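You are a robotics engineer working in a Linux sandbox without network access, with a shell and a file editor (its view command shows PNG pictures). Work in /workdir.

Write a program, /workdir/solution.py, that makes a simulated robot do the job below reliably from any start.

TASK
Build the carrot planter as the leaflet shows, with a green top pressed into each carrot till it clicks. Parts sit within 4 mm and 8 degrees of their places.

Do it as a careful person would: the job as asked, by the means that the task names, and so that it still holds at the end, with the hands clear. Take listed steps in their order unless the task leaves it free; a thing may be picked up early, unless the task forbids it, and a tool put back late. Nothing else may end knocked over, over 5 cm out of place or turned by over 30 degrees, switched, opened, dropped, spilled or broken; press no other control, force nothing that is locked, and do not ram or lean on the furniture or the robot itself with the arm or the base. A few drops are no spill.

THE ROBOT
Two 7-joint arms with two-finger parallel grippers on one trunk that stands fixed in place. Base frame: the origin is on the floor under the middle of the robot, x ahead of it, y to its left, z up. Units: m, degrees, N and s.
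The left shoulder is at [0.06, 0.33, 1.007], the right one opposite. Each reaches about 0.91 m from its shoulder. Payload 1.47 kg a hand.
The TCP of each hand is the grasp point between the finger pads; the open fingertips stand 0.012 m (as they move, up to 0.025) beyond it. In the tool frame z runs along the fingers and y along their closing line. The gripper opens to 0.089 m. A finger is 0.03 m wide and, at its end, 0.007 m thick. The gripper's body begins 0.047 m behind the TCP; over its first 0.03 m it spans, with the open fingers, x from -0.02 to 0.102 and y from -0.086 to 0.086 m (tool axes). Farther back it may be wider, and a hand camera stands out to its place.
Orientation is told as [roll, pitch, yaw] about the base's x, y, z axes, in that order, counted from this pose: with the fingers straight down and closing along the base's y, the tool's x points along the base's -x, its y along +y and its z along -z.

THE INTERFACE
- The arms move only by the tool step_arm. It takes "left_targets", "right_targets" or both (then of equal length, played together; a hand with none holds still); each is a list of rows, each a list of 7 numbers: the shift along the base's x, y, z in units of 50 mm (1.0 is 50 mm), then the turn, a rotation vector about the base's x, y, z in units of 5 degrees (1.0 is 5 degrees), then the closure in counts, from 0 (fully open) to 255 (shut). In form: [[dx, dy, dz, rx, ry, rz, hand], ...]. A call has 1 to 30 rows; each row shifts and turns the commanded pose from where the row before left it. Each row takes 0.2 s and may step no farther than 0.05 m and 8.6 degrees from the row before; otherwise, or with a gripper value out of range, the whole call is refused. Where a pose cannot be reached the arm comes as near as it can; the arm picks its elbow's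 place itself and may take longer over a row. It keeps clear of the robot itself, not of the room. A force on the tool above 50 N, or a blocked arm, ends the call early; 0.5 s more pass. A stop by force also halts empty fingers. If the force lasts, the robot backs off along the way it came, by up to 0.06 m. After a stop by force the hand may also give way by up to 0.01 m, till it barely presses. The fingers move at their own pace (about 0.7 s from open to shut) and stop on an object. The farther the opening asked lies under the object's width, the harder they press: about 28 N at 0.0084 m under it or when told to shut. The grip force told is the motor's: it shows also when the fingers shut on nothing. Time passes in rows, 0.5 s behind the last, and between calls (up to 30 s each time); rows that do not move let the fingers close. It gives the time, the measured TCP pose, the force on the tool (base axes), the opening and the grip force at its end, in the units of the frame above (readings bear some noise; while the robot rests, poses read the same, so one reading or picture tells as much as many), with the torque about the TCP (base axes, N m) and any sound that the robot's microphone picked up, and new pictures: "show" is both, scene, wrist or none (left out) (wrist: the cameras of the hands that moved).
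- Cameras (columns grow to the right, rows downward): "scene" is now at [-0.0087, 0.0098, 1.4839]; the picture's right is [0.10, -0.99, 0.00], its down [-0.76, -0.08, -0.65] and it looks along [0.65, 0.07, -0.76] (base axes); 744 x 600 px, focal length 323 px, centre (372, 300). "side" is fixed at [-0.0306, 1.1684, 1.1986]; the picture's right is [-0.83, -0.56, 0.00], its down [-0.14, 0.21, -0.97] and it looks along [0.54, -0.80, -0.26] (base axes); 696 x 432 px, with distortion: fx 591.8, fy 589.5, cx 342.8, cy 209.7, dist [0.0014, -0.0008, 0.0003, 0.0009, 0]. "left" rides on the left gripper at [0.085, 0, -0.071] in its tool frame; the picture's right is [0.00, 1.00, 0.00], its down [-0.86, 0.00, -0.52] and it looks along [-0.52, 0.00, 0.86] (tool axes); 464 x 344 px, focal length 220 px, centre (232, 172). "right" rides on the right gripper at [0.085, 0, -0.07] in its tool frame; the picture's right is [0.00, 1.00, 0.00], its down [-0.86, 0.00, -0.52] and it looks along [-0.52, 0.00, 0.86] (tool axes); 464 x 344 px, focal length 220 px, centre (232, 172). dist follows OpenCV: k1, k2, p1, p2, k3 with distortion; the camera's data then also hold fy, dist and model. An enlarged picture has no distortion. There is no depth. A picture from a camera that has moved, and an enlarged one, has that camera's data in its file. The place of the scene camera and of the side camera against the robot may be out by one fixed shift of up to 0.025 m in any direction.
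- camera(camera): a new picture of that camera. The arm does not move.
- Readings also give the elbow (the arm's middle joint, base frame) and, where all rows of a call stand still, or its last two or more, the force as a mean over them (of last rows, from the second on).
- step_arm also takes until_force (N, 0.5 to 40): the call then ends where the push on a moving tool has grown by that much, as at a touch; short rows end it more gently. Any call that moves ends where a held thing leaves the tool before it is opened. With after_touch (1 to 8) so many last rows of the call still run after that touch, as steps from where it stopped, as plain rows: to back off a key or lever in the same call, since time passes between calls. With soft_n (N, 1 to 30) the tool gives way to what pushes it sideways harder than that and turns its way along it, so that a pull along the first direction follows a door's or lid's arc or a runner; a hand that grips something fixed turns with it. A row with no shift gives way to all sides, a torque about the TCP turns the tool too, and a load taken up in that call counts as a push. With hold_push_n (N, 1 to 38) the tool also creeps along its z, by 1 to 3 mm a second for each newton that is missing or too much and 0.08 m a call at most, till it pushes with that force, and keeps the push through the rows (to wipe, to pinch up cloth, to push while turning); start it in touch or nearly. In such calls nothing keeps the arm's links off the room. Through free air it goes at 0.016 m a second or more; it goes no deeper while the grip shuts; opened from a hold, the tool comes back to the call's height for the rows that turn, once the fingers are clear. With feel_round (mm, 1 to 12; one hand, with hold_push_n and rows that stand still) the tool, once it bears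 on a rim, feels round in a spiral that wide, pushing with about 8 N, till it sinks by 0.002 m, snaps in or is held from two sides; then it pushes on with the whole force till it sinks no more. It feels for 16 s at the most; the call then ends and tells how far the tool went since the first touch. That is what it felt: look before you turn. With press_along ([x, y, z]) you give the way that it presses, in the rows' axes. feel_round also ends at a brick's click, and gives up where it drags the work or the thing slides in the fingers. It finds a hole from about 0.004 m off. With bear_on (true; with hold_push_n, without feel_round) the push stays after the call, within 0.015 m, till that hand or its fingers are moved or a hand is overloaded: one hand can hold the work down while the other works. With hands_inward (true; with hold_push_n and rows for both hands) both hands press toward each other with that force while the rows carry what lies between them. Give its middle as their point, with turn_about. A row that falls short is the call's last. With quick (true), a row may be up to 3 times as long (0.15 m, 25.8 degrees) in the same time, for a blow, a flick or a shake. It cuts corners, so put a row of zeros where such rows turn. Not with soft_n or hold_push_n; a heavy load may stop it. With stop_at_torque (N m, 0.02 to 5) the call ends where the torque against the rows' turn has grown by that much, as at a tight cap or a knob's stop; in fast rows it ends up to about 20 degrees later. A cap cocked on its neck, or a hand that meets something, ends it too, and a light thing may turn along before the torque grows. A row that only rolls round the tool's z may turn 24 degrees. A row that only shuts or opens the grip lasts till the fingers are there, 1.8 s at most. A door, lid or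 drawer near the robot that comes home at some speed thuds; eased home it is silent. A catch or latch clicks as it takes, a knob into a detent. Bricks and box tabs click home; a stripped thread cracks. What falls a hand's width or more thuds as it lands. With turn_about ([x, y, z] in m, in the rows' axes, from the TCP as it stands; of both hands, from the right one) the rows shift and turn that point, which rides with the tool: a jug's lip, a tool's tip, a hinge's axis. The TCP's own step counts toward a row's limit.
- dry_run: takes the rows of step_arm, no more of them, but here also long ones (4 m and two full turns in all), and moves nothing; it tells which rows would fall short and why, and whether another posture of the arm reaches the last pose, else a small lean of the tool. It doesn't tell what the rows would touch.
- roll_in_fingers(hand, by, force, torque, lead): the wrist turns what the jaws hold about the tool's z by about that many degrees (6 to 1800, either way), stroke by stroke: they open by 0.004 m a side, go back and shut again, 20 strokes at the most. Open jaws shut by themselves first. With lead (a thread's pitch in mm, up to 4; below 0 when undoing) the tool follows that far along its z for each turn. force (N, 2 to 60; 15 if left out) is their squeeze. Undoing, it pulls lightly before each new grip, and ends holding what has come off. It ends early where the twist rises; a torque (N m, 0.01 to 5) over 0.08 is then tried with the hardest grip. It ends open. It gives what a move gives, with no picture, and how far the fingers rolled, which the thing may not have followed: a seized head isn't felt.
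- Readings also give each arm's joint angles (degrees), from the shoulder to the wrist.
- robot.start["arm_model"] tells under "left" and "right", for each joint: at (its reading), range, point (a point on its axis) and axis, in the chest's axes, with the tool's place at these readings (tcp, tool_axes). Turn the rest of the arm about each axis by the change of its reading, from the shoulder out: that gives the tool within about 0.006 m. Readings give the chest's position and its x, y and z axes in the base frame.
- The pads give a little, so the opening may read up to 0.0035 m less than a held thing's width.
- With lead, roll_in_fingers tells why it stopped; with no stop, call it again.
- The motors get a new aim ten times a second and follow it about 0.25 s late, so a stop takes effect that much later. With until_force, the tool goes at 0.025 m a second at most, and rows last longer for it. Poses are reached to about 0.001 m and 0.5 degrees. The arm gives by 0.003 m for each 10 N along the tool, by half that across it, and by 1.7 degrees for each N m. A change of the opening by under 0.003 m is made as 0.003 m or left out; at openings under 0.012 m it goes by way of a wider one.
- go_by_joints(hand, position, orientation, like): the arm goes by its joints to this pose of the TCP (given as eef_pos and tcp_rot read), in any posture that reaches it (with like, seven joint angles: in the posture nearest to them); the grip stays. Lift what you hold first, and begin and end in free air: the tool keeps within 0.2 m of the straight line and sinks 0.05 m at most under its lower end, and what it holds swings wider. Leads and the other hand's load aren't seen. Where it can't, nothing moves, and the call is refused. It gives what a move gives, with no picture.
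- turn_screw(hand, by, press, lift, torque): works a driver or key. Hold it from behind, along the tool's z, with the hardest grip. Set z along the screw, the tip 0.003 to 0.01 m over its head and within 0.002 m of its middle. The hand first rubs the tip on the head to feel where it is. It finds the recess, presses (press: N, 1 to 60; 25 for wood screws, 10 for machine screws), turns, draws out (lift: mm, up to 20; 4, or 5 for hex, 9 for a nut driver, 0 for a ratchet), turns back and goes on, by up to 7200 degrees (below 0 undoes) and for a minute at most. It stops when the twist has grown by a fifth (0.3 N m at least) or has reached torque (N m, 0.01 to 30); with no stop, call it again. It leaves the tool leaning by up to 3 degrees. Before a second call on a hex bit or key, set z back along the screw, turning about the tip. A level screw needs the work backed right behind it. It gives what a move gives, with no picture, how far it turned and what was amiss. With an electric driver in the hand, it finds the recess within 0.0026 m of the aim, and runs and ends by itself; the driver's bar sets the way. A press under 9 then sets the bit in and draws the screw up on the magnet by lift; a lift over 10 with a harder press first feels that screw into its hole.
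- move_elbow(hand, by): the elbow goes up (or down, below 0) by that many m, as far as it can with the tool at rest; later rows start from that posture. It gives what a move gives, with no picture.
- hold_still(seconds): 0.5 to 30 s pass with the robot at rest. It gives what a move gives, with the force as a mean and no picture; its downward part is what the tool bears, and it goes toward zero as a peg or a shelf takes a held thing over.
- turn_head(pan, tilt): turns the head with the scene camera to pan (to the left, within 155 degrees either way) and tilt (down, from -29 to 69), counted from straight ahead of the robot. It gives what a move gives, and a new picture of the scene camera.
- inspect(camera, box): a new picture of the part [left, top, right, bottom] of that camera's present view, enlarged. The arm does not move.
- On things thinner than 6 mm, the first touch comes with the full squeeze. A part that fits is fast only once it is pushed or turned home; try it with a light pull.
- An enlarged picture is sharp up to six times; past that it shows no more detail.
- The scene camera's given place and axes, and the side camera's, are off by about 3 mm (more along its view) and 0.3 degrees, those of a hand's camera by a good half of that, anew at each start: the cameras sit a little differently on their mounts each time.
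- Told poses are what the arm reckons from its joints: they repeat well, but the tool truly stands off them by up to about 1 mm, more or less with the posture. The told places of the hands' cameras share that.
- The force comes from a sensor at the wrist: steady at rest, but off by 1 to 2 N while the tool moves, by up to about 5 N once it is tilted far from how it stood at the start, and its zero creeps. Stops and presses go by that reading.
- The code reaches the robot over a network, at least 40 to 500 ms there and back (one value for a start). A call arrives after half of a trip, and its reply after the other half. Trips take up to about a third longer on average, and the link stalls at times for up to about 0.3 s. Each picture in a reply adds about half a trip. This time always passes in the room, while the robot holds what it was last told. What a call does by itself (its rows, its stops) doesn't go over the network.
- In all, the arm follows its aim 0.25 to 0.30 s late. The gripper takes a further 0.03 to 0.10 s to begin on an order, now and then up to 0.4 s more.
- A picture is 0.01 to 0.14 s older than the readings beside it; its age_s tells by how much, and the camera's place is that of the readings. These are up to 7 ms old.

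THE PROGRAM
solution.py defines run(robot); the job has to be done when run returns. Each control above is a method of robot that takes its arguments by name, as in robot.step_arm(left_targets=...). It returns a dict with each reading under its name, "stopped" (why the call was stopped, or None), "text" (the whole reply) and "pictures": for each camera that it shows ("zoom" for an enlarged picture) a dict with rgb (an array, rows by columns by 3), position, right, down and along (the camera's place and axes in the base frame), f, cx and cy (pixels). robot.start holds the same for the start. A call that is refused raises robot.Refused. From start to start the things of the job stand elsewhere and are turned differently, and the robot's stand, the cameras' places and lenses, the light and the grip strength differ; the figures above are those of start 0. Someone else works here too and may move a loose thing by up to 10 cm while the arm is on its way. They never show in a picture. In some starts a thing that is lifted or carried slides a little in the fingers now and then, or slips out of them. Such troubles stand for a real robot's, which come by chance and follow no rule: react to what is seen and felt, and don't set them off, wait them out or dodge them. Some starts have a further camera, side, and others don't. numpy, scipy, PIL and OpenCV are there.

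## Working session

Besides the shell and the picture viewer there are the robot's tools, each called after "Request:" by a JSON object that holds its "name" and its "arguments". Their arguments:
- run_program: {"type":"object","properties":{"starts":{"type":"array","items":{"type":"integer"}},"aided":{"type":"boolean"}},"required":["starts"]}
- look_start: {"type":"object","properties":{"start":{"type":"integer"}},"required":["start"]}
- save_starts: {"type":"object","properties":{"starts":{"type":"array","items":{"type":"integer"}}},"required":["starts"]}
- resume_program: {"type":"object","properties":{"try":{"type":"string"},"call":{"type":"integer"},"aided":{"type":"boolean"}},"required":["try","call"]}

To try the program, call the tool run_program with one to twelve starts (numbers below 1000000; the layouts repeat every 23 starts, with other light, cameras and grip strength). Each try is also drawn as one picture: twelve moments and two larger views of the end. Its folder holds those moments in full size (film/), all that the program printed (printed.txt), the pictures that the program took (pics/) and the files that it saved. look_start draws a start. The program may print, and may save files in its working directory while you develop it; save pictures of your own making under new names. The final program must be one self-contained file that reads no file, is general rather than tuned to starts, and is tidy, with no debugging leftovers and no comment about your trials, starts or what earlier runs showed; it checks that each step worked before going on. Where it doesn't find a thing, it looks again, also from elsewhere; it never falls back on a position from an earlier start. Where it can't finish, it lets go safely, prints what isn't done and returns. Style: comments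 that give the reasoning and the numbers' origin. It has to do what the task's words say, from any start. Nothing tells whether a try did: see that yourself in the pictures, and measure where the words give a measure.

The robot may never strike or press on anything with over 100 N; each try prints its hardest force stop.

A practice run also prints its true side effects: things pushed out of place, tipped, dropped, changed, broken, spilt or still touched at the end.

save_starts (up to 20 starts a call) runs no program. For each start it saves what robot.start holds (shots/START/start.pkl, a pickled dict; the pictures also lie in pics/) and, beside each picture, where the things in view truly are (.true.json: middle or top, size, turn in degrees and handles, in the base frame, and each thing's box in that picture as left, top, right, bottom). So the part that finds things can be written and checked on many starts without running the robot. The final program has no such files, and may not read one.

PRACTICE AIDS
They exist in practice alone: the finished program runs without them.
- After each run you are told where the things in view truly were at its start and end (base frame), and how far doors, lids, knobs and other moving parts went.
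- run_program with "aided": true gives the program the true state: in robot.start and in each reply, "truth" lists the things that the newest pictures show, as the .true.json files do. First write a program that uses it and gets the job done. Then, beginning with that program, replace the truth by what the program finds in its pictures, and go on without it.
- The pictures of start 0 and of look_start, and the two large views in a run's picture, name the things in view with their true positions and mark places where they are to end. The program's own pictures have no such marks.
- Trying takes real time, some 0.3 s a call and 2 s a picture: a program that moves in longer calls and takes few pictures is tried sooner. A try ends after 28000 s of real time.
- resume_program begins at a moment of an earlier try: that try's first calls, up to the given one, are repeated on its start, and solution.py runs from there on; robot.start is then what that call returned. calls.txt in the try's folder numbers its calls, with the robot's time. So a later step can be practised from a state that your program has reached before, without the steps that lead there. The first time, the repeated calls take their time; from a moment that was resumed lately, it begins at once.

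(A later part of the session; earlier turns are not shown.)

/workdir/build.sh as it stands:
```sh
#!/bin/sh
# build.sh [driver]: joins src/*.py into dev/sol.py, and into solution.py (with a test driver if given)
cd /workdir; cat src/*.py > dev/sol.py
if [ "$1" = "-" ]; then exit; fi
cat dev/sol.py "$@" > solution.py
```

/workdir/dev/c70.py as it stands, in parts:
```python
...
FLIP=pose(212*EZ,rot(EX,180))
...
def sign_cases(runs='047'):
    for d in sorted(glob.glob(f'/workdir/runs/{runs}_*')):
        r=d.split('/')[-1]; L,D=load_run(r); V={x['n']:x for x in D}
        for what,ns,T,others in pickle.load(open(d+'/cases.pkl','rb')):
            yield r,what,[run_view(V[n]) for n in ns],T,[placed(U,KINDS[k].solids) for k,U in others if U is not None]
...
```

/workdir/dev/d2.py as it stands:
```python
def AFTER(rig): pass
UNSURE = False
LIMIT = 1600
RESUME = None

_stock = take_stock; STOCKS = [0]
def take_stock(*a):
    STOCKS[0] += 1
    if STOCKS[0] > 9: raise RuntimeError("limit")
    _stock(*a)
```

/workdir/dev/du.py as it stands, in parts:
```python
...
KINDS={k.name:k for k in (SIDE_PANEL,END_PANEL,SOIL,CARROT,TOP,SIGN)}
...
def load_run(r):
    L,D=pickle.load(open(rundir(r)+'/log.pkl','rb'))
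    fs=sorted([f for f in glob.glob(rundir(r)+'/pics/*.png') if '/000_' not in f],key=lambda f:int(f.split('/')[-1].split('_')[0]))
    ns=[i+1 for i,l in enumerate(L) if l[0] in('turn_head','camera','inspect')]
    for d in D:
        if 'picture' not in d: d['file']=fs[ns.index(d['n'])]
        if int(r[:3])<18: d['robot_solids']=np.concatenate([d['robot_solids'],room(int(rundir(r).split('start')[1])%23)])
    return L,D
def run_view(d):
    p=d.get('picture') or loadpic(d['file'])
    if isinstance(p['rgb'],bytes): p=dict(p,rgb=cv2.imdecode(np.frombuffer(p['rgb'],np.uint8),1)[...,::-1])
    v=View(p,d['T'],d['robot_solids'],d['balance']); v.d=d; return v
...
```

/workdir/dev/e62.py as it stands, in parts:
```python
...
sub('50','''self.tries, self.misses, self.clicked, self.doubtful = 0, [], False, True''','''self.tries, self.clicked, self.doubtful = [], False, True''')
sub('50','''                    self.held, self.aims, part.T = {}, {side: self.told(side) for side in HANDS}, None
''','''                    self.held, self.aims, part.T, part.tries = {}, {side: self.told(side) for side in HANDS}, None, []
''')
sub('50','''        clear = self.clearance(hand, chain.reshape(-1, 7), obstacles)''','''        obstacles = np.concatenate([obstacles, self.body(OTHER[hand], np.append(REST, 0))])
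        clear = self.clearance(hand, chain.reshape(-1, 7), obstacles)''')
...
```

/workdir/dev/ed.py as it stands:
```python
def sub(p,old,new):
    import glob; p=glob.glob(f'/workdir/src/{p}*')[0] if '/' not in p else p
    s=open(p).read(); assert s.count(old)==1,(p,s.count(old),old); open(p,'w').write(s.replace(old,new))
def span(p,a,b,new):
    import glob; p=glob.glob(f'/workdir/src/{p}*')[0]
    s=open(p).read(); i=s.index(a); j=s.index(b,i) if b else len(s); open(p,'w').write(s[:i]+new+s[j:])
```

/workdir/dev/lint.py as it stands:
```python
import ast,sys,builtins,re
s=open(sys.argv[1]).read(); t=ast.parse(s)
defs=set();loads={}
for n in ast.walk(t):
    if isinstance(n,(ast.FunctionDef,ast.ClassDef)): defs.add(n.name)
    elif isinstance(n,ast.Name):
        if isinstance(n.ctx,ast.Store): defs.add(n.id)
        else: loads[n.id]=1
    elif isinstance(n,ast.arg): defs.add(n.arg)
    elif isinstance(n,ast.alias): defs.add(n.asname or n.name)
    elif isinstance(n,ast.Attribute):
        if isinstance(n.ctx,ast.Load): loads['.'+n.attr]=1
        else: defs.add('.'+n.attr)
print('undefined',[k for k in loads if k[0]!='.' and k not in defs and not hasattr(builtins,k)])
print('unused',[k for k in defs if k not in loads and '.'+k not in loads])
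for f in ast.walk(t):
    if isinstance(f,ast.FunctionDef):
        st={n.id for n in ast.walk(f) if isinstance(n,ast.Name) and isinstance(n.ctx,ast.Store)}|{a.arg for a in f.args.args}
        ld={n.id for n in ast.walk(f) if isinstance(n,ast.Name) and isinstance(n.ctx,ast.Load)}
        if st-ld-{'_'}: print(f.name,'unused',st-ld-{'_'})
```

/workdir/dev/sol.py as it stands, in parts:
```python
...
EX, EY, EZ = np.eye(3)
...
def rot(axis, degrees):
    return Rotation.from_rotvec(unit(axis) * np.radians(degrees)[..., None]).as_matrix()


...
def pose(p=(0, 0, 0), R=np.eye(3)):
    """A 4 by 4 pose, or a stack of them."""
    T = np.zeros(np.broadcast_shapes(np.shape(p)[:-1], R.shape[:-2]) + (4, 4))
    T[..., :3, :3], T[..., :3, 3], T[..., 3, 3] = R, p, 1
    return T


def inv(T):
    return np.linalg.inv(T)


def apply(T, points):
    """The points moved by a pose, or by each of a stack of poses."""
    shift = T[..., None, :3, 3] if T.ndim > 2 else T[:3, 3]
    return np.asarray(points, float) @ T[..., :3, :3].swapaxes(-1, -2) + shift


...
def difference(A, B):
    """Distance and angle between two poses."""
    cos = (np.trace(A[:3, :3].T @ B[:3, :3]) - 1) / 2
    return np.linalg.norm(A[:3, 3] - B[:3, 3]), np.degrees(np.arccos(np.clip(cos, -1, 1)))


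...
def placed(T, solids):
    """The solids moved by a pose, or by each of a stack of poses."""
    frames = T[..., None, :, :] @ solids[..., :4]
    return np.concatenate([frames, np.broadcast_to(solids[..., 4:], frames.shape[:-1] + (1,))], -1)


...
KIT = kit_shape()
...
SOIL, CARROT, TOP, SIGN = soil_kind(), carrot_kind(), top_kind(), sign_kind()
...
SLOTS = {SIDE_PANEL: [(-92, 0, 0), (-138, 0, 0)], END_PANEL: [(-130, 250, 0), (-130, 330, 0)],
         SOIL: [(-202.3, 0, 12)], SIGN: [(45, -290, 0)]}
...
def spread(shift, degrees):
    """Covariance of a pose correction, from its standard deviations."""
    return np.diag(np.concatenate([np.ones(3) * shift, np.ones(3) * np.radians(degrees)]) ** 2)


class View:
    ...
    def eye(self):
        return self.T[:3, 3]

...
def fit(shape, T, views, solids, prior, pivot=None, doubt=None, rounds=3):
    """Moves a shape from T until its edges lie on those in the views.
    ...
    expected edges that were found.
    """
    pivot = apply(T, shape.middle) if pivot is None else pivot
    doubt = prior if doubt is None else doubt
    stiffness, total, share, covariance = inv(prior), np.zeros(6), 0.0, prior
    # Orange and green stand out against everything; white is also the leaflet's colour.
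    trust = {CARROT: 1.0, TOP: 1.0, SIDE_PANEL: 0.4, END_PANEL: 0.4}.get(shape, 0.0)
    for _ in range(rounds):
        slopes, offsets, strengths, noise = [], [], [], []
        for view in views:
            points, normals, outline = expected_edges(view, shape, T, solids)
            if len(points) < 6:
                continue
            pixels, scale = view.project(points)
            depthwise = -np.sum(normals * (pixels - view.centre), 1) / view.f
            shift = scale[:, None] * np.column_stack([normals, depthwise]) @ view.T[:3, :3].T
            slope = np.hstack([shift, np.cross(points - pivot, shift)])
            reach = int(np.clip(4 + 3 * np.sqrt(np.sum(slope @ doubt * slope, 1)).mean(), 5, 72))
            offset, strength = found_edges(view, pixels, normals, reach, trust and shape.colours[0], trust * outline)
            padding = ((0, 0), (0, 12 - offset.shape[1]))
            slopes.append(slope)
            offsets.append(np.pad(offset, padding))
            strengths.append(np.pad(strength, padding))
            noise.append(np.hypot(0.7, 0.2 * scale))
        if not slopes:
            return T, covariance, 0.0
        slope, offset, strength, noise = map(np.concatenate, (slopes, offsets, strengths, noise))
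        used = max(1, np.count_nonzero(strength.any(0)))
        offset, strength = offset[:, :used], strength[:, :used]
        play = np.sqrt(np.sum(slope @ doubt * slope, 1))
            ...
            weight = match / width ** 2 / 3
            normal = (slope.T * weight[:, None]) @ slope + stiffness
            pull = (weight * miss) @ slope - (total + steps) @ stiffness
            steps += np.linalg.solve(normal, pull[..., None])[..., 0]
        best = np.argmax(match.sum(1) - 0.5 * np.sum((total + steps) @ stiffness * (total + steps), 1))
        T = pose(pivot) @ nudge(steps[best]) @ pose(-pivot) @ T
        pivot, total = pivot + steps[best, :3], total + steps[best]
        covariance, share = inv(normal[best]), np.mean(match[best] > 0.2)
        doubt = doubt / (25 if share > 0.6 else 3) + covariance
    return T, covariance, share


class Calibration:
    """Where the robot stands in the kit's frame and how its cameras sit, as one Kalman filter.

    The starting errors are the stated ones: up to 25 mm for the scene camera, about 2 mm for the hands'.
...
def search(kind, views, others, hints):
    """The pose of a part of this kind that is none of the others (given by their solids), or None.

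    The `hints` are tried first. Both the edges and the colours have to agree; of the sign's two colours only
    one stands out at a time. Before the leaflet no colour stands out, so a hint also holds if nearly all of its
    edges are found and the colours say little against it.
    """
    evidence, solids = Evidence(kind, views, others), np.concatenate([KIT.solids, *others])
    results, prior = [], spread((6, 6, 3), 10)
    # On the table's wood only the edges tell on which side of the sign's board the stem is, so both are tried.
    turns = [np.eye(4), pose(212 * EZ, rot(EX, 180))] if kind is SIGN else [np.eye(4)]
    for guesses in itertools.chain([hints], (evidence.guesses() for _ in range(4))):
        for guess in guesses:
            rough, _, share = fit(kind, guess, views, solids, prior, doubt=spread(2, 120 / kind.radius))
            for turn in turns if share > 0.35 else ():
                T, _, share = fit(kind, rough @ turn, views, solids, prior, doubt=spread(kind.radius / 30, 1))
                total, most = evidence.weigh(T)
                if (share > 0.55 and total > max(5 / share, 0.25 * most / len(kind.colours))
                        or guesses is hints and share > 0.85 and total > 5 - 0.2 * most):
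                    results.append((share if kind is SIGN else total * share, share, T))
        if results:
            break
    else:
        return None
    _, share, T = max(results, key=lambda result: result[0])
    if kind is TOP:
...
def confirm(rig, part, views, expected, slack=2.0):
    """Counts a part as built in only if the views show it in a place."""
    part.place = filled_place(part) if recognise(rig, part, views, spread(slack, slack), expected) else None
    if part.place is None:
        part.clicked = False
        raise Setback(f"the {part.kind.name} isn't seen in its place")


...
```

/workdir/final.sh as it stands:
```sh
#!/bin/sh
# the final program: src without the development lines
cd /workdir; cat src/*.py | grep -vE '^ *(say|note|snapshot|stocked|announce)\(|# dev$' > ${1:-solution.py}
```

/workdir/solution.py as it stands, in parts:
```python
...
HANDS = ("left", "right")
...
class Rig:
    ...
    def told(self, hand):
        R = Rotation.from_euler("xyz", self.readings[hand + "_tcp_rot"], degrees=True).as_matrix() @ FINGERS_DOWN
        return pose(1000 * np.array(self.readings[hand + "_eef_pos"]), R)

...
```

View /tmp/m.png

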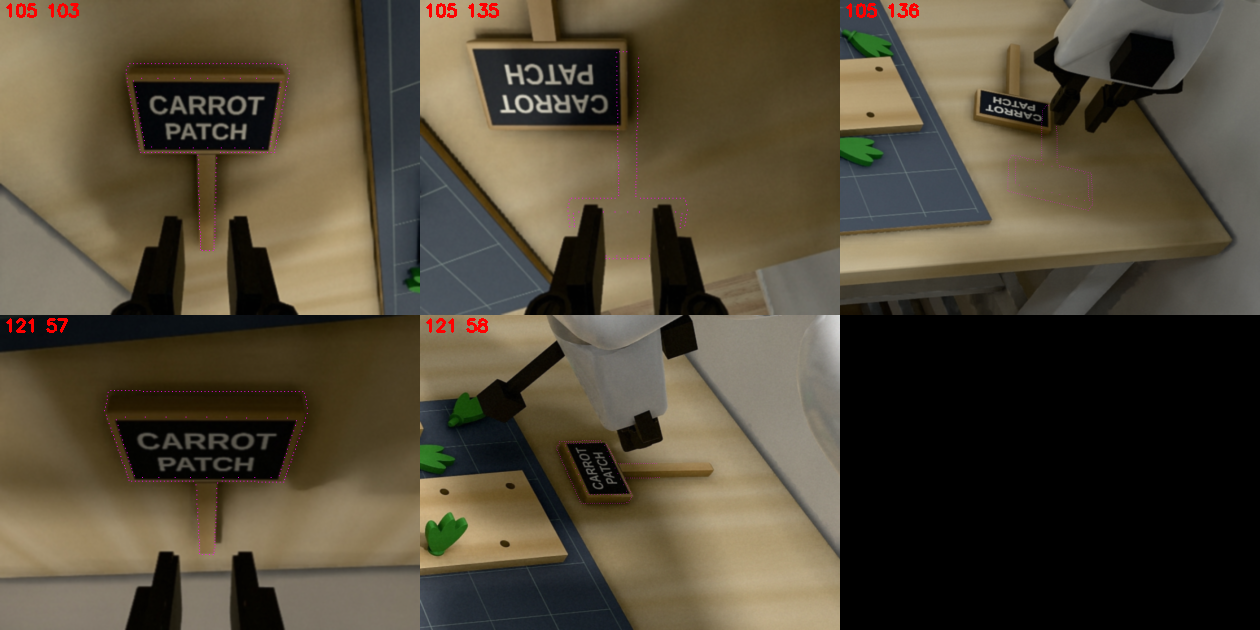

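```bash
cd /workdir/dev; cat > e82.py <<'EOF'
from ed import *
sub('40','''        slopes, offsets, strengths, noise = [], [], [], []
''','''        spots, slopes, offsets, strengths, noise = [], [], [], [], []
''')
sub('40','''            slopes.append(slope)
''','''            spots.append(points)
            slopes.append(slope)
''')
sub('40','''        doubt = doubt / (25 if share > 0.6 else 3) + covariance
''','''        doubt = doubt / (25 if share > 0.6 else 3) + covariance
    if shape is SIGN:
        # The sign's board looks the same either way up, so half of the share goes to the stem. Wood grain passes
        # for up to a fifth of its edges; a stem that is out of sight is rated a little above that.
        stem = match[best, apply(inv(T), np.vstack(spots))[:, 2] < 80] > 0.2
        share = (share + (stem.sum() + 3) / (len(stem) + 10)) / 2
''')
sub('40','''        for guess in guesses:
            rough, _, share = fit(kind, guess, views, solids, prior, doubt=spread(2, 120 / kind.radius))
            for turn in turns if share > 0.35 else ():
                T, _, share = fit(kind, rough @ turn, views, solids, prior, doubt=spread(kind.radius / 30, 1))
''','''        for guess, turn in itertools.product(guesses, turns):
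            rough, _, share = fit(kind, guess @ turn, views, solids, prior, doubt=spread(2, 120 / kind.radius))
            if share > 0.35:
                T, _, share = fit(kind, rough, views, solids, prior, doubt=spread(kind.radius / 30, 1))
''')
EOF
cat > c72.py <<'EOF'
from c70 import *
for r,what,views,T,others in sign_cases():
    if what=='held' or not views or r[-1] not in sys.argv[1]: continue
    o=f'{r[-3:]} {what[:3]} {views[0].d["n"]:3} z{T[2,3]:3.0f}:'
    for hints in ([T],[T@FLIP],[]):
        U=search(SIGN,views,others,hints)
        o+=' none' if U is None else f' {np.linalg.norm(apply(U,SIGN.middle)-apply(T,SIGN.middle)):.0f}'
    print(o,end=' | ',flush=True)
EOF
(python c72.py 527 > /tmp/a.log & python c72.py 491 > /tmp/b.log; wait); echo OLD; cat /tmp/a.log /tmp/b.log; python e82.py; ../build.sh -;  (python c72.py 527 > /tmp/a.log & python c72.py 491 > /tmp/b.log; wait); echo; echo NEW; cat /tmp/a.log /tmp/b.log
```

```text
OLD
105 aga  43 z  0: 1 1 84 | 105 aft  58 z -3: 3 3 3 | 105 sur  64 z -3: 3 3 3 | 105 aga  91 z -2: 2 2 3 | 105 aft 103 z -3: 1 1 1 | 105 sur 108 z -3: 1 1 1 | 105 aga 135 z -3: 97 97 97 | 112 aga  38 z  0: 1 1 1 | 112 aft  53 z -3: 1 1 1 | 112 sur  59 z -3: 2 2 2 | 112 aga  85 z -6: 1 1 1 | 112 aft  97 z -3: 1 1 1 | 112 sur 102 z -3: 1 1 1 | 112 aga 129 z -5: 0 0 1 | 112 aft 141 z -3: 2 2 2 | 112 sur 147 z -3: 1 1 none | 112 aga 175 z -5: 4 4 4 | 117 aga  39 z  0: 2 2 2 | 117 aft  54 z -3: 1 84 2 | 117 sur  61 z -3: 1 1 1 | 117 aga  89 z -4: 3 3 2 | 117 aft 104 z -3: 1 1 1 | 117 sur 109 z -3: 1 1 none | 117 aga 138 z -3: 0 0 0 | 117 aft 150 z -3: 1 1 1 | 117 sur 155 z -3: 1 1 1 | 117 aga 181 z -3: 1 1 1 | 114 aga  40 z  1: 2 2 none | 114 aft  58 z -3: 2 2 2 | 114 sur  63 z -3: 2 84 2 | 114 aga  89 z -2: 3 3 3 | 114 aft 102 z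  5: 1 1 1 | 114 sur 109 z  5: 1 1 1 | 114 aga 139 z  6: 0 0 0 | 114 aft 151 z -3: 1 1 1 | 114 sur 156 z -3: 1 1 1 | 114 aga 184 z -2: 3 1 1 | 119 aga  40 z  0: 1 1 none | 119 aft  55 z -3: 4 4 4 | 119 sur  61 z -3: 3 3 3 | 119 aga  91 z -6: 2 2 1 | 119 aft 103 z  5: 1 2 1 | 119 sur 109 z  5: 2 2 2 | 119 aga 135 z  5: 0 0 0 | 119 aft 148 z -3: 2 2 none | 119 sur 153 z -3: 1 1 1 | 119 aga 183 z -3: 2 2 2 | 121 aga  42 z  0: 1 2 2 | 121 aft  57 z -3: 86 1 1 | 
NEW
105 aga  43 z  0: 1 1 none | 105 aft  58 z -3: 3 3 3 | 105 sur  64 z -3: 3 3 3 | 105 aga  91 z -2: 2 2 1 | 105 aft 103 z -3: 1 1 1 | 105 sur 108 z -3: 1 1 1 | 105 aga 135 z -3: 97 97 97 | 112 aga  38 z  0: 1 1 none | 112 aft  53 z -3: 1 1 1 | 112 sur  59 z -3: none none none | 112 aga  85 z -6: 1 1 1 | 112 aft  97 z -3: 1 1 1 | 112 sur 102 z -3: 1 1 1 | 112 aga 129 z -5: 0 0 0 | 112 aft 141 z -3: 2 2 2 | 112 sur 147 z -3: 1 1 none | 112 aga 175 z -5: 4 4 4 | 117 aga  39 z  0: 2 2 none | 117 aft  54 z -3: 1 1 2 | 117 sur  61 z -3: 1 1 1 | 117 aga  89 z -4: 3 3 2 | 117 aft 104 z -3: 1 1 1 | 117 sur 109 z -3: 1 1 1 | 117 aga 138 z -3: 0 0 0 | 117 aft 150 z -3: 1 1 1 | 117 sur 155 z -3: 1 1 1 | 117 aga 181 z -3: 1 1 1 | 114 aga  40 z  1: 2 2 none | 114 aft  58 z -3: 2 2 2 | 114 sur  63 z -3: 2 2 2 | 114 aga  89 z -2: 3 3 3 | 114 aft 102 z  5: 1 1 1 | 114 sur 109 z  5: 1 1 1 | 114 aga 139 z  6: 0 0 0 | 114 aft 151 z -3: 1 1 1 | 114 sur 156 z -3: 1 1 1 | 114 aga 184 z -2: 3 3 3 | 119 aga  40 z  0: 1 1 none | 119 aft  55 z -3: 4 4 4 | 119 sur  61 z -3: none none none | 119 aga  91 z -6: 2 2 2 | 119 aft 103 z  5: 1 1 1 | 119 sur 109 z  5: 2 2 2 | 119 aga 135 z  5: 0 0 0 | 119 aft 148 z -3: 2 2 none | 119 sur 153 z -3: 1 1 1 | 119 aga 183 z -3: 2 2 2 | 121 aga  42 z  0: 1 1 1 | 121 aft  57 z -3: 1 1 1 | 
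```

```bash
cd /workdir/dev; cat > c73.py <<'EOF'
from c70 import *
for r,what,views,T,others in sign_cases():
    if not views: continue
    solids=np.concatenate([KIT.solids,*others]); prior=spread((6,6,3),10); o=f'{r[-3:]}{what[:2]}{views[0].d["n"]}'
    for turn in (np.eye(4),FLIP):
        U=fit(SIGN,T@turn,views,solids,prior,doubt=spread(2,120/SIGN.radius))[0]
        U,_,s=fit(SIGN,U,views,solids,prior,doubt=spread(SIGN.radius/30,1)); o+=f' {100*s:.0f}'
    print(o,end=' | ',flush=True)
EOF
python c73.py; cat c37.py; ls ../runs | grep -E '^0(33|37)' | tr '\n' ' '
```

```text
105ag43 80 31 | 105af58 79 35 | 105su64 66 32 | 105ag91 73 34 | 105af103 80 37 | 105su108 78 39 | 105ag135 27 9 | 112ag38 88 30 | 112af53 87 36 | 112su59 51 35 | 112ag85 70 34 | 112af97 68 34 | 112su102 61 39 | 112ag129 68 35 | 112af141 87 36 | 112su147 75 37 | 112ag175 91 32 | 112he189 85 27 | 112he193 85 29 | 112he201 89 33 | 114ag40 85 34 | 114af58 80 40 | 114su63 68 40 | 114ag89 74 43 | 114af102 91 36 | 114su109 81 38 | 114ag139 87 34 | 114af151 70 27 | 114su156 70 31 | 114ag184 74 29 | 114he196 92 34 | 114he199 92 33 | 114he207 73 32 | 117ag39 75 31 | 117af54 64 33 | 117su61 57 35 | 117ag89 83 40 | 117af104 74 31 | 117su109 68 27 | 117ag138 83 31 | 117af150 78 28 | 117su155 73 34 | 117ag181 85 28 | 117he195 93 36 | 117he198 86 26 | 117he208 91 32 | 119ag40 79 34 | 119af55 69 37 | 119su61 50 37 | 119ag91 83 33 | 119af103 88 33 | 119su109 90 41 | 119ag135 88 37 | 119af148 86 34 | 119su153 70 35 | 119ag183 76 36 | 119he196 78 37 | 119he200 80 34 | 119he210 79 33 | 121ag42 75 34 | 121af57 59 26 | # regression: first stock-taking of recorded runs
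from c33 import *
for r in sys.argv[1:]:
    L,S=surveys(r); ds=S[0]; V=[run_view(d) for d in ds]; t=time.time()
    parts=[Part(kind, pose(SLOTS[kind][i]) if kind in SLOTS else None) for kind, places in PLACES.items() for i in range(len(places))]
    out=[]
    for p in sorted(parts,key=lambda p:p.T is None):
        p.T=search(p.kind,V,[q.solids for q in parts if q is not p and q.T is not None],[] if p.T is None else [p.T]); P=truths(L,ds,p.kind)
        out.append(p.kind.name[:2]+(' NONE' if p.T is None else f"{np.linalg.norm(P-p.middle,axis=1).min():.1f}"))
    print(r,*out,f"{time.time()-t:.0f}s",flush=True)
033_start69 033_start72 033_start73 033_start75 033_start76 033_start77 033_start78 033_start79 033_start80 033_start81 033_start93 033_start94 037_start13 037_start22 037_start36 037_start37 037_start38 037_start39 037_start40 037_start41 037_start42 037_start43 037_start44 037_start45 
```

```bash
cd /workdir/dev; cat > e83.py <<'EOF'
from ed import *
sub('40','''    # On the table's wood only the edges tell on which side of the sign's board the stem is, so both are tried.
    turns = [np.eye(4), pose(212 * EZ, rot(EX, 180))] if kind is SIGN else [np.eye(4)]
''','''    # On the table's wood the sign's edges are faint, and only they tell on which side of the board the stem is.
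    least, turns = (0.48, [np.eye(4), pose(212 * EZ, rot(EX, 180))]) if kind is SIGN else (0.55, [np.eye(4)])
''')
sub('40','''                if (share > 0.55 and total''','''                if (share > least and total''')
sub('55','''        part.clicked = False
        raise''','''        part.clicked, part.doubtful = False, True
        raise''')
EOF
python e83.py; ../build.sh -; cat > c74.py <<'EOF'
# the sign in whole runs: first stock, close looks, last check
from du import *
for r in sys.argv[1:]:
    L,D=load_run(r); o=r[-2:]
    first=[i for i,d in enumerate(D) if d['parts'][5][1] is not None][0]
    def sc(d): return [placed(T,KINDS[k].solids) for k,T in d['parts'][:-1] if T is not None]
    U=search(SIGN,[run_view(d) for d in D[first-11:first]],sc(D[first-1]),[pose(SLOTS[SIGN][0])])
    o+=' none' if U is None else f" {difference(U,D[first]['parts'][-1][1])[0]:.1f}"
    groups=[[D[0]]]
    for a,b in zip(D,D[1:]):
        if b['n']==a['n']+1: groups[-1].append(b)
        else: groups.append([b])
    for g in groups[-5:]:
        T=g[-1]['parts'][-1][1]; sl=.3 if g is groups[-1] else 2
        o+=f" {100*fit(SIGN,T,[run_view(d) for d in g],np.concatenate([KIT.solids,*sc(g[-1])]),spread(sl,sl))[2]:.0f}"
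    print(o,end=' | ',flush=True)
EOF
(python c74.py $(ls ../runs | grep ^033) > /tmp/a.log & python c74.py $(ls ../runs | grep ^037) > /tmp/b.log; wait); cat /tmp/a.log; echo; cat /tmp/b.log
```

```text
69 0.1 93 75 71 83 78 | 72 0.0 81 94 95 93 84 | 73 0.0 78 88 82 88 88 | 75 0.0 91 81 76 83 75 | 76 0.0 80 91 81 87 80 | 77 0.0 76 90 87 85 83 | 78 0.0 93 90 91 91 82 | 79 0.1 72 88 87 87 70 | 80 0.0 85 91 88 87 76 | 81 0.0 68 87 85 80 79 | 93 0.0 88 86 85 86 82 | 94 0.0 92 85 84 85 81 | 
13 0.0 84 84 84 84 80 | 22 0.0 96 96 96 89 83 | 36 0.0 85 85 84 83 86 | 37 0.1 80 90 87 84 78 | 38 0.0 83 96 91 88 77 | 39 0.0 74 82 87 87 87 | 40 0.0 0 67 62 58 72 | 41 0.0 85 93 86 92 82 | 42 0.1 66 81 79 84 82 | 43 0.0 89 91 91 89 84 | 44 0.0 88 76 83 86 82 | 45 0.0 88 97 97 82 82 | 
```

```bash
cd /workdir/dev; cat > e84.py <<'EOF'
from ed import *
sub('55','''        part.clicked, part.doubtful = False, True
''','''        # A top keeps the benefit of the doubt, since the jaws that press it will feel whether it is there.
        part.clicked, part.doubtful = False, part.kind is not TOP
''')
EOF
python e84.py; ../build.sh -; cd ..; ls runs/046_start119/pics/*.png | sed 's/.*\///;s/.png//' | sort -n | awk -F_ '$1>380' | sed 's/_zoom//;s/_left/L/;s/_right/R/' | tr '\n' ' '
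```

```text
382 383 395 396 397 399 400 401 410 411 412 419 420 433 435 438 439 449 450 451 453 454 455 465 466 467 473 474 486L 489L 491L 493L 497R 499R 502R 504R 506 507 508 512 513 524 525 527 528 529 534 535 536 554 555 556 563 564 581 582 588 589 602L 604L 606L 608L 612R 614R 617R 621R 623 624 625 630 631 640L 642L 645L 647L 652R 656R 660R 663R 666 667 668 672 673 686 687 688 690 691 693 701 702 703 722 723 724 731 732 744 745 751 752 765 766 767 770 771 772 780 781 782 804 805 806 815 816 827L 830L 832L 834L 838R 841R 845R 848R 851 852 853 860 861 873L 876L 880L 882L 886R 889R 893R 896R 898 899 900 905 906 919 920 921 923 924 925 932 933 934 952 953 958 959 964 965 973 974 989 990 995 996 1008 1013 1014 1027 1028 1029 1031 1032 1033 1040 1041 1042 1060 1061 1062 1069 1070 1083 1084 1085 1087 1088 1089 1098 1099 1101 1107 
```

```bash
cd /workdir; cat > dev/pl.py <<'EOF'
import sys,glob,cv2,numpy as np
run,ns=sys.argv[1],[int(n) for n in sys.argv[2].split(',')]; w=int(sys.argv[3]); cols=int(sys.argv[4])
fs=[glob.glob(f'/workdir/runs/{run}/pics/{n:03d}_*.png')[0] for n in ns]
ims=[cv2.putText(cv2.resize(cv2.imread(f),(w,w*3//4),interpolation=cv2.INTER_AREA),f.split('/')[-1][:-4],(4,16),0,0.5,(0,0,255),2) for f in fs]
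ims+=[0*ims[0]]*(-len(ims)%cols)
cv2.imwrite('/tmp/m.png',np.vstack([np.hstack(ims[i:i+cols]) for i in range(0,len(ims),cols)]))
EOF
python dev/pl.py 046_start119 473,588,630,815,860,474,589,631,816,861 260 5; sed -n '/def call/,/def tool/p' src/50_rig.py | head -70
```

```text
    def call(self, control, **arguments):
        try:
            reply = getattr(self.robot, control)(**arguments)
        except self.robot.Refused as refusal:
            raise Refusal(f"{control} was refused: {refusal}") from None
        if "left_eef_pos" in reply:
            self.readings = reply
            self.snapped |= any(sound in reply["text"].partition("heard:")[2] for sound in ("snap", "click"))
            for hand, (part, seat) in self.held.items():
                part.T = self.tool(hand) @ seat
                if self.opening(hand) < EMPTY or "left the tool" in (reply["stopped"] or ""):
                    self.held, self.aims, part.T, part.tries = {}, {side: self.told(side) for side in HANDS}, None, []
                    raise Setback(f"the {part.kind.name} has left the fingers")
        return reply

    def told(self, hand):
        R = Rotation.from_euler("xyz", self.readings[hand + "_tcp_rot"], degrees=True).as_matrix() @ FINGERS_DOWN
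        return pose(1000 * np.array(self.readings[hand + "_eef_pos"]), R)

    def tool(self, hand):
```

View /tmp/m.png

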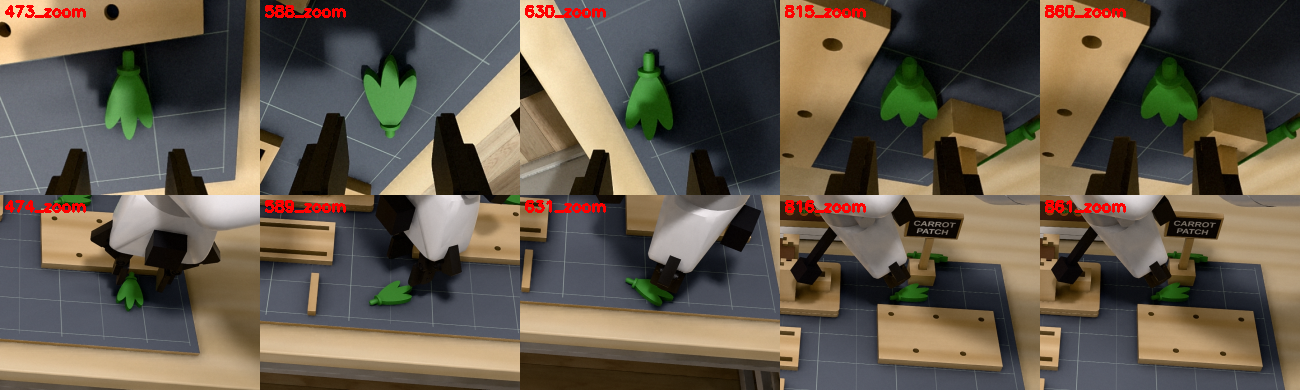

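```bash
cd /workdir; ./build.sh dev/drv_common.py dev/d2.py
```

```text
(no output)
```

Request:
{"name": "run_program", "arguments": {"starts": [117,119], "aided": true}}

```text
start 117: the program ran to its end; ended at 1518 s after 822 calls; force stops 0; side effects: none; picture: runs/048_start117/film.png
truly, at the start (base frame, m): long side panel middle [0.624, 0.126, 0.775], turned -87.0 degrees; short end panel middle [0.572, 0.374, 0.775], turned -87.0 degrees; long side panel middle [0.578, 0.124, 0.775], turned -87.0 degrees; short end panel middle [0.568, 0.454, 0.775], turned -87.0 degrees; soil board middle [0.514, 0.12, 0.764], turned -87.0 degrees; wooden carrot middle [0.464, 0.29, 0.76], turned 48.0 degrees; wooden carrot middle [0.469, 0.416, 0.76], turned -85.0 degrees; wooden carrot middle [0.483, 0.476, 0.76], turned -122.0 degrees; wooden carrot middle [0.61, 0.376, 0.76], turned 165.0 degrees; wooden carrot middle [0.603, 0.65, 0.752], turned 80.0 degrees; garden sign middle [0.776, -0.156, 0.811], turned -87.0 degrees; carrot top middle [0.828, -0.144, 0.75], turned -119.0 degrees; carrot top middle [0.589, -0.203, 0.754], turned -14.0 degrees; carrot top middle [0.857, -0.215, 0.746], turned 123.0 degrees; carrot top middle [0.725, -0.217, 0.754], turned 166.0 degrees; carrot top middle [0.581, -0.136, 0.754], turned -20.0 degrees
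truly, at the end (base frame, m): long side panel middle [0.741, 0.152, 0.791], turned -87.0 degrees; short end panel middle [0.721, 0.029, 0.791], turned 3.0 degrees; long side panel middle [0.689, 0.149, 0.791], turned -87.0 degrees; short end panel middle [0.708, 0.273, 0.791], turned 3.0 degrees; soil board middle [0.715, 0.151, 0.822], turned 93.0 degrees; wooden carrot middle [0.714, 0.151, 0.806], turned 59.0 degrees; wooden carrot middle [0.712, 0.193, 0.806], turned 37.0 degrees; wooden carrot middle [0.717, 0.109, 0.806], turned 54.0 degrees; wooden carrot middle [0.71, 0.235, 0.806], turned 38.0 degrees; wooden carrot middle [0.719, 0.067, 0.806], turned -66.0 degrees; garden sign middle [0.723, -0.016, 0.827], turned -87.0 degrees; carrot top middle [0.71, 0.235, 0.876], turned 93.0 degrees; carrot top middle [0.717, 0.109, 0.876], turned 93.0 degrees; carrot top middle [0.712, 0.193, 0.876], turned 93.0 degrees; carrot top middle [0.714, 0.151, 0.876], turned 93.0 degrees; carrot top middle [0.719, 0.067, 0.876], turned 93.0 degrees
ed [-0. -0. -0.] [-0.1 -0.   0. ] err [ 1.02 -0.09 -0.42] 0
  [822] seen 1v 12/45 top [ 0.6 61.9 98.2] tilt 0.2 share 0.94 moved [ 0.2 -0.1  0.2] [-0. -0.  0.] err [ 1.17  0.07 -0.88] 0
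  [822] seen 1v 10/45 top [  0.5 104.   98.6] tilt 0.3 share 1.00 moved [ 0.1 -0.   0. ] [-0. -0.  0.] err [ 0.8   0.22 -0.43] 0
  [822] seen 1v 1/44 sign [   1.6 -147.2   16. ] tilt 1.0 share 0.82 moved [ 0.3 -0.1  0.1] [-0.1 -0.2 -0.1] err [ 1.52  0.23 -0.47] 0
The planter is built.
calls 822 real in calls 1153 cpu 113

start 119: the program ran to its end; ended at 1914 s after 1024 calls; force stops 0; side effects: none; picture: runs/048_start119/film.png
truly, at the start (base frame, m): long side panel middle [0.603, 0.065, 0.775], turned -95.0 degrees; short end panel middle [0.589, 0.317, 0.775], turned -95.0 degrees; long side panel middle [0.557, 0.069, 0.775], turned -95.0 degrees; short end panel middle [0.596, 0.397, 0.775], turned -95.0 degrees; soil board middle [0.494, 0.075, 0.764], turned -95.0 degrees; wooden carrot middle [0.743, 0.566, 0.752], turned -50.0 degrees; wooden carrot middle [0.502, 0.405, 0.76], turned -81.0 degrees; wooden carrot middle [0.657, 0.436, 0.76], turned -8.0 degrees; wooden carrot middle [0.472, 0.288, 0.76], turned 38.0 degrees; wooden carrot middle [0.796, 0.291, 0.76], turned 176.0 degrees; garden sign middle [0.712, -0.237, 0.811], turned -95.0 degrees; carrot top middle [0.671, -0.215, 0.754], turned 19.0 degrees; carrot top middle [0.653, -0.31, 0.754], turned 130.0 degrees; carrot top middle [0.694, -0.304, 0.754], turned 140.0 degrees; carrot top middle [0.755, -0.254, 0.75], turned -27.0 degrees; carrot top middle [0.503, -0.264, 0.754], turned -103.0 degrees
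truly, at the end (base frame, m): long side panel middle [0.671, 0.078, 0.791], turned -95.0 degrees; short end panel middle [0.686, -0.047, 0.791], turned -5.0 degrees; long side panel middle [0.723, 0.073, 0.791], turned -95.0 degrees; short end panel middle [0.708, 0.198, 0.791], turned -5.0 degrees; soil board middle [0.697, 0.076, 0.822], turned -95.0 degrees; wooden carrot middle [0.697, 0.076, 0.806], turned -107.0 degrees; wooden carrot middle [0.693, 0.034, 0.806], turned 28.0 degrees; wooden carrot middle [0.701, 0.118, 0.806], turned 5.0 degrees; wooden carrot middle [0.69, -0.007, 0.806], turned 114.0 degrees; wooden carrot middle [0.705, 0.16, 0.806], turned 29.0 degrees; garden sign middle [0.681, -0.09, 0.827], turned -95.0 degrees; carrot top middle [0.701, 0.118, 0.876], turned 85.0 degrees; carrot top middle [0.697, 0.076, 0.876], turned 85.0 degrees; carrot top middle [0.693, 0.034, 0.876], turned 85.0 degrees; carrot top middle [0.705, 0.16, 0.876], turned 85.0 degrees; carrot top middle [0.69, -0.007, 0.876], turned -95.0 degrees
 0.1 -0.   0.1] [-0. -0.  0.] err [-0.24 -0.56  0.38] 0
  [1024] seen 1v 15/44 top [  0.4 -22.   98.5] tilt 0.2 share 1.00 moved [0.1 0.  0. ] [-0.  -0.1 -0. ] err [-0.06  0.27  0.4 ] 0
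  [1024] seen 1v 10/44 top [  0.5 104.2  98.5] tilt 0.3 share 1.00 moved [0.1 0.  0.1] [-0.1 -0.1 -0. ] err [-0.13 -0.09  0.32] 0
  [1024] seen 1v 1/42 sign [   3.3 -146.4   16.1] tilt 1.9 share 0.84 moved [-0.  -0.1 -0.1] [-0.1 -0.  -0.2] err [1.22 0.18 0.45] 0
The planter is built.
calls 1024 real in calls 1384 cpu 166
```

```bash
cd /workdir; grep -nE '^[0-9]+ |Setback|STOP|gripped|lifted|TEXT' runs/048_start119/printed.txt | awk -F: '$1>100' | cut -d: -f2- | grep -v snap | cut -c1-150 | tail -62; echo; grep -E 'sign|Setback' runs/048_start117/printed.txt | cut -c1-130
```

```text
372 carrot [-152.  259.   21.] l w29 d5.0 o0 tilt 31>70 az-45 slide 5 cost 13.7 718.6
  [380] gripped 28.7 29 [0.1 0.7 0.2]
  [381] lifted 28.7
404 ASIDE carrot [ 78. 244.  13.] l w18 d3.0 o-10 tilt 30>5 az-4 slide 0 cost 13.8 785.1
  [415] gripped 15.1 17.5 [ 0.5  0.9 -0.3]
  [416] lifted 15.1
424 carrot [-164.  184.   12.] l w29 d5.0 o8 tilt 25>60 az-75 slide 0 cost 11.0 825.6
  [434] gripped 28.4 29 [ 0.6  0.7 -0.5]
  [435] lifted 28.4
453 top [-162. -336.    6.] r w32 d3.5 o0 tilt 3>90 az-15 slide 0 cost 11.1 878.6
  [464] gripped 31.3 32 [ 0.9  0.4 -0. ]
  [465] lifted 31.3
Setback: the top has left the fingers
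497 top [-162. -265.    6.] r w32 d3.5 o0 tilt 3>90 az-15 slide 0 cost 10.7 954.7
  [506] gripped 31.6 32 [ 0.8  0.2 -0. ]
  [507] lifted 31.6
548 ASIDE top [  32. -359.    6.] r w32 d2.0 o11 tilt 37>37 az-57 slide 0 cost 13.1 1048.5
  [560] gripped 31.6 32 [3.2 1.5 1.2]
  [561] lifted 31.6
573 top [-195. -180.    6.] l w32 d3.5 o0 tilt 5>90 az-30 slide 0 cost 11.6 1102.0
Setback: the top is not where it was
605 top [-164. -270.    6.] r w32 d5.0 o-11 tilt 3>90 az-30 slide 0 cost 16.5 1153.9
  [614] gripped 31.6 32 [-0.2 -0.5  1.1]
  [615] lifted 31.6
656 ASIDE top [  -8. -368.    6.] r w32 d3.5 o11 tilt 17>17 az-150 slide 0 cost 9.5 1244.9
  [667] gripped 31.6 32 [1.8 0.5 0.8]
  [668] lifted 31.6
677 top [-181. -200.    6.] l w32 d3.5 o0 tilt 3>90 az-30 slide 0 cost 11.4 1287.5
  [688] gripped 31.6 32 [-0.   0.2  0.2]
  [689] lifted 31.6
736 ASIDE top [   2. -273.    6.] r w14 d2.0 o11 tilt 27>27 az162 slide 0 cost 17.4 1390.1
  [749] gripped 13.3 14 [ 0.5 -0.1  2.2]
  [750] lifted 13.3
Setback: the top has left the fingers
785 top [-191. -169.    6.] l w32 d3.5 o0 tilt 3>90 az-30 slide 0 cost 10.2 1481.9
  [794] gripped 31.6 32 [-0.1  0.3  0.4]
  [795] lifted 31.6
839 ASIDE sign [  45. -290.   64.] r w10 d3.0 o0 tilt 71>20 az-19 slide 5 cost 14.6 1578.5
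  [849] gripped 9.9 10 [6.6 1.1 0.3]
  [850] lifted 9.9
860 ASIDE top [  89. -303.    2.] r w60 d2.0 o-6 tilt 14>40 az-62 slide 5 cost 17.8 1623.3
  [870] gripped 60.0 60 [ 1.  -1.1 -0.7]
  [871] lifted 60.0
879 top [-195. -260.    6.] l w32 d3.5 o0 tilt 3>90 az-45 slide 0 cost 10.4 1660.4
  [889] gripped 31.6 32 [-0.1  0.4 -0.1]
  [890] lifted 31.6
934 sign [-150. -180.    3.] l w72 d2.0 o0 tilt 2>90 az-0 slide 0 cost 15.7 1749.5
  [947] gripped 71.9 72 [-0.1  0.2 -0.1]
  [948] lifted 71.9
Setback: the sign has left the fingers
979 sign [-147. -177.    5.] r w72 d2.0 o0 tilt 1>90 az-0 slide 0 cost 15.8 1825.8
  [990] gripped 71.9 72 [ 0.6 -0.8  0.1]
  [991] lifted 71.9

649 ASIDE sign [  45. -290.   64.] r w10 d3.0 o0 tilt 71>20 az-25 slide 5 cost 15.2 1209.4
  [657] seen 2v 41/66 sign [  48.5 -289.8   -0.2] tilt 1.6 share 0.80 moved [ 2.4  0.3 -0.6] [ 0.2 -0.9  0.3] err [ 2.29  0.01 -0.
  [672] laid sign [ -91.3 -208.     0.6] tilt 87.8 share 1.00 moved [0. 0. 0.] [0. 0. 0.] err [ 1.23 -0.58 -2.85] 90
Setback: the top is not where it was
  [724] stock sign [-149. -181.    3.] [-149. -181.    5.]
775 sign [-149. -181.    5.] r w10 d3.0 o0 tilt 1>90 az-0 slide 0 cost 16.1 1436.7
  [780] seen 2v 37/94 sign [ -91.9 -207.8    5.8] tilt 90.8 share 0.88 moved [-0.1 -0.   1. ] [-0.1 -1.4 -0.2] err [ 0.69 -0.35 -1
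  [794] in hand 3v 1 sign [   1.3 -147.4   68.2] tilt 1.6 share 0.77 moved [ 1.4 -0.1  0.3] [ 0.  -1.6 -0.2] err [ 0.48 -0.   -1.2
  [798] in hand 3v 1 sign [   0.4 -146.7   43.1] tilt 0.2 share 0.84 moved [ 0.3  0.4 -0. ] [-0.1 -0.1 -0.1] err [ 1.14  0.63 -1.3
  [806] in hand 3v 1 sign [   0.5 -147.9   42.8] tilt 0.2 share 0.79 moved [-0.1 -0.4 -0.2] [-0.  -0.1  0. ] err [ 1.3  -0.29 -0.6
  [816] seen 3v 11/107 sign [   1.3 -147.1   16. ] tilt 0.8 share 0.88 moved [ 1.3 -0.1 -0. ] [-0.  -0.8  0.1] err [ 1.39  0.28 -0
  [822] seen 1v 1/44 sign [   1.6 -147.2   16. ] tilt 1.0 share 0.82 moved [ 0.3 -0.1  0.1] [-0.1 -0.2 -0.1] err [ 1.52  0.23 -0.4
```

```bash
cd /workdir; cat > dev/c75.py <<'EOF'
import glob,re,collections
S=collections.defaultdict(lambda:[0,0,[]])
for f in sorted(glob.glob('/workdir/runs/0[2-9]*/printed.txt')):
    if int(f.split('/')[3][:3])<21: continue
    t=open(f).read()
    for m in re.finditer(r'^(\d+) (ASIDE )?([a-z ]+) \[[^\]]*\] . (w\d+) (d[\d.]+) (o-?\d+) tilt (\d+)>(\d+).*?(?=^\d+ [A-Za-z]|\Z)',t,re.S|re.M):
        if 'gripped' not in m[0]: continue
        k=(m[3],m[4],m[5],m[6].replace('-','')); S[k][0]+=1
        if 'left the fingers' in m[0] or 'closed well' in m[0]: S[k][1]+=1; S[k][2].append(f.split('/')[3].replace('_start',':')+'@'+m[1]+('c' if 'closed well' in m[0] else ''))
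for k,v in sorted(S.items()):
    if k[0] in('top','sign') or v[1]: print(*k,v[0],v[1],*v[2])
EOF
python dev/c75.py; cd dev; python calls.py 048_start119 748 754 | cut -c1-170
```

```text
carrot w18 d6.0 o0 9 2 033:73@312 048:119@332
carrot w26 d3.0 o0 6 1 037:38@403
carrot w29 d10.0 o8 71 1 027:27@203
carrot w29 d5.0 o0 121 2 027:25@192 028:55@316
carrot w29 d5.0 o8 86 2 029:54@299 037:38@320
end panel w6 d5.0 o0 117 2 026:35@89 033:72@137
side panel w6 d13.0 o0 116 3 029:49@64 029:71@65 029:71@105
sign w10 d10.0 o0 1 0
sign w10 d13.0 o0 5 0
sign w10 d3.0 o0 45 3 029:49@691 029:54@701 037:45@547
sign w42 d2.0 o7 1 0
sign w7 d13.0 o0 5 4 026:31@662c 026:31@698c 026:31@732c 026:31@768c
sign w72 d10.0 o0 9 0
sign w72 d2.0 o0 38 3 023:9@687 037:43@692c 048:119@934
soil board w58 d8.0 o0 60 3 029:53@161 033:75@163 037:22@166
top w14 d2.0 o11 4 1 048:119@736
top w14 d3.5 o11 13 0
top w14 d5.0 o11 23 1 029:71@801
top w3 d3.0 o0 5 0
top w3 d3.0 o11 16 2 028:47@617c 033:79@708c
top w3 d3.0 o6 10 7 028:47@463c 028:47@501c 028:47@539c 028:47@578c 028:47@659c 028:47@699c 037:41@665c
top w32 d2.0 o0 6 1 027:34@381c
top w32 d2.0 o11 4 0
top w32 d2.0 o6 1 0
top w32 d3.5 o0 140 5 029:49@751c 033:77@377c 037:22@393 037:41@417 048:119@453
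top w32 d3.5 o11 33 1 029:54@591c
top w32 d3.5 o6 37 2 028:55@575 029:53@459
top w32 d5.0 o0 13 1 026:26@465c
top w32 d5.0 o11 13 0
top w32 d5.0 o6 19 1 026:31@411
top w32 d9.0 o0 1 0
top w32 d9.0 o11 1 0
top w33 d2.0 o0 1 0
top w33 d2.0 o4 8 0
top w33 d3.5 o0 9 0
top w33 d3.5 o4 3 0
top w33 d5.0 o0 1 0
top w60 d2.0 o0 1 0
top w60 d2.0 o6 28 3 026:33@507c 026:35@754c 033:79@588c
top w60 d3.5 o0 30 0
top w60 d3.5 o6 22 0
top w60 d5.0 o0 2 1 026:30@483c
top w60 d5.0 o6 2 0
top w8 d12.0 o0 16 0
748 step r t1416.9 at [ -5.7 -256.4 32.5] n14 ask [ 4. -8.9 -19.7] [0. 0. 0.] got [ 4.1 -9.2 -19.6] [0. 0. 0.] until=2.5 F[ 1.2 -0.7 -1. ] o20.3
749 step r t1418.3 at [ -5.4 -255.1 34.9] n1 ask [0. 0. 0.] [0. 0. 0.] got [0.3 1.3 2.4] [ 0. -0.1 0. ] F[ 0.5 -0.1 2.2] o13.3
750 step r t1421.4 at [ -6.4 -255.6 82.7] n11 ask [ 0. -0. 50.] [0. 0. 0.] got [-0.9 -0.5 47.8] [ 0.1 0.1 -0. ] until=20 F[ 1.3 -0.7 -1.3] o13.3
751 go_b r t1423.4 at [ -76.1 -226.6 126.2] q [ 8. 32. 18. 89. -21. 72. -21.] dq 2.0 F[ 0.1 -1.1 -0.9] o13.3
752 go_b r t1425.7 at [-162.1 -185.9 82.5] q [ 7. 32. 12. 97. 12. 72. 36.] dq 1.6 F[-0.1 -1.4 -0.1] o13.3
754 step r t1429.6 at [-162. -185.4 44.3] n1 ask [0. 0. 0.] [0. 0. 0.] got [ 0. 0.5 -38.2] [-0.1 0.1 -0.1] F[-0.3 -1.4 -0. ] o6.1
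```

```bash
cd /workdir/dev; cat > e85.py <<'EOF'
from ed import *
sub('50','''                    self.held, self.aims, part.T, part.tries = {}, {side: self.told(side) for side in HANDS}, None, []
''','''                    self.held, self.aims, part.T = {}, {side: self.told(side) for side in HANDS}, None
                    # Any grasp may slip, so none is barred for it; the tries still count toward varying the next.
                    part.tries = [(side, None) for side, _ in part.tries]
''')
EOF
python e85.py; cd ..; ./build.sh -; ./final.sh; python dev/lint.py solution.py; awk 'length>120' solution.py; cp solution.py dev/final_049.py
```

```text
undefined ['setback', 'refusal']
unused ['run', '_']
white unused {'g'}
shade unused {'g'}
```

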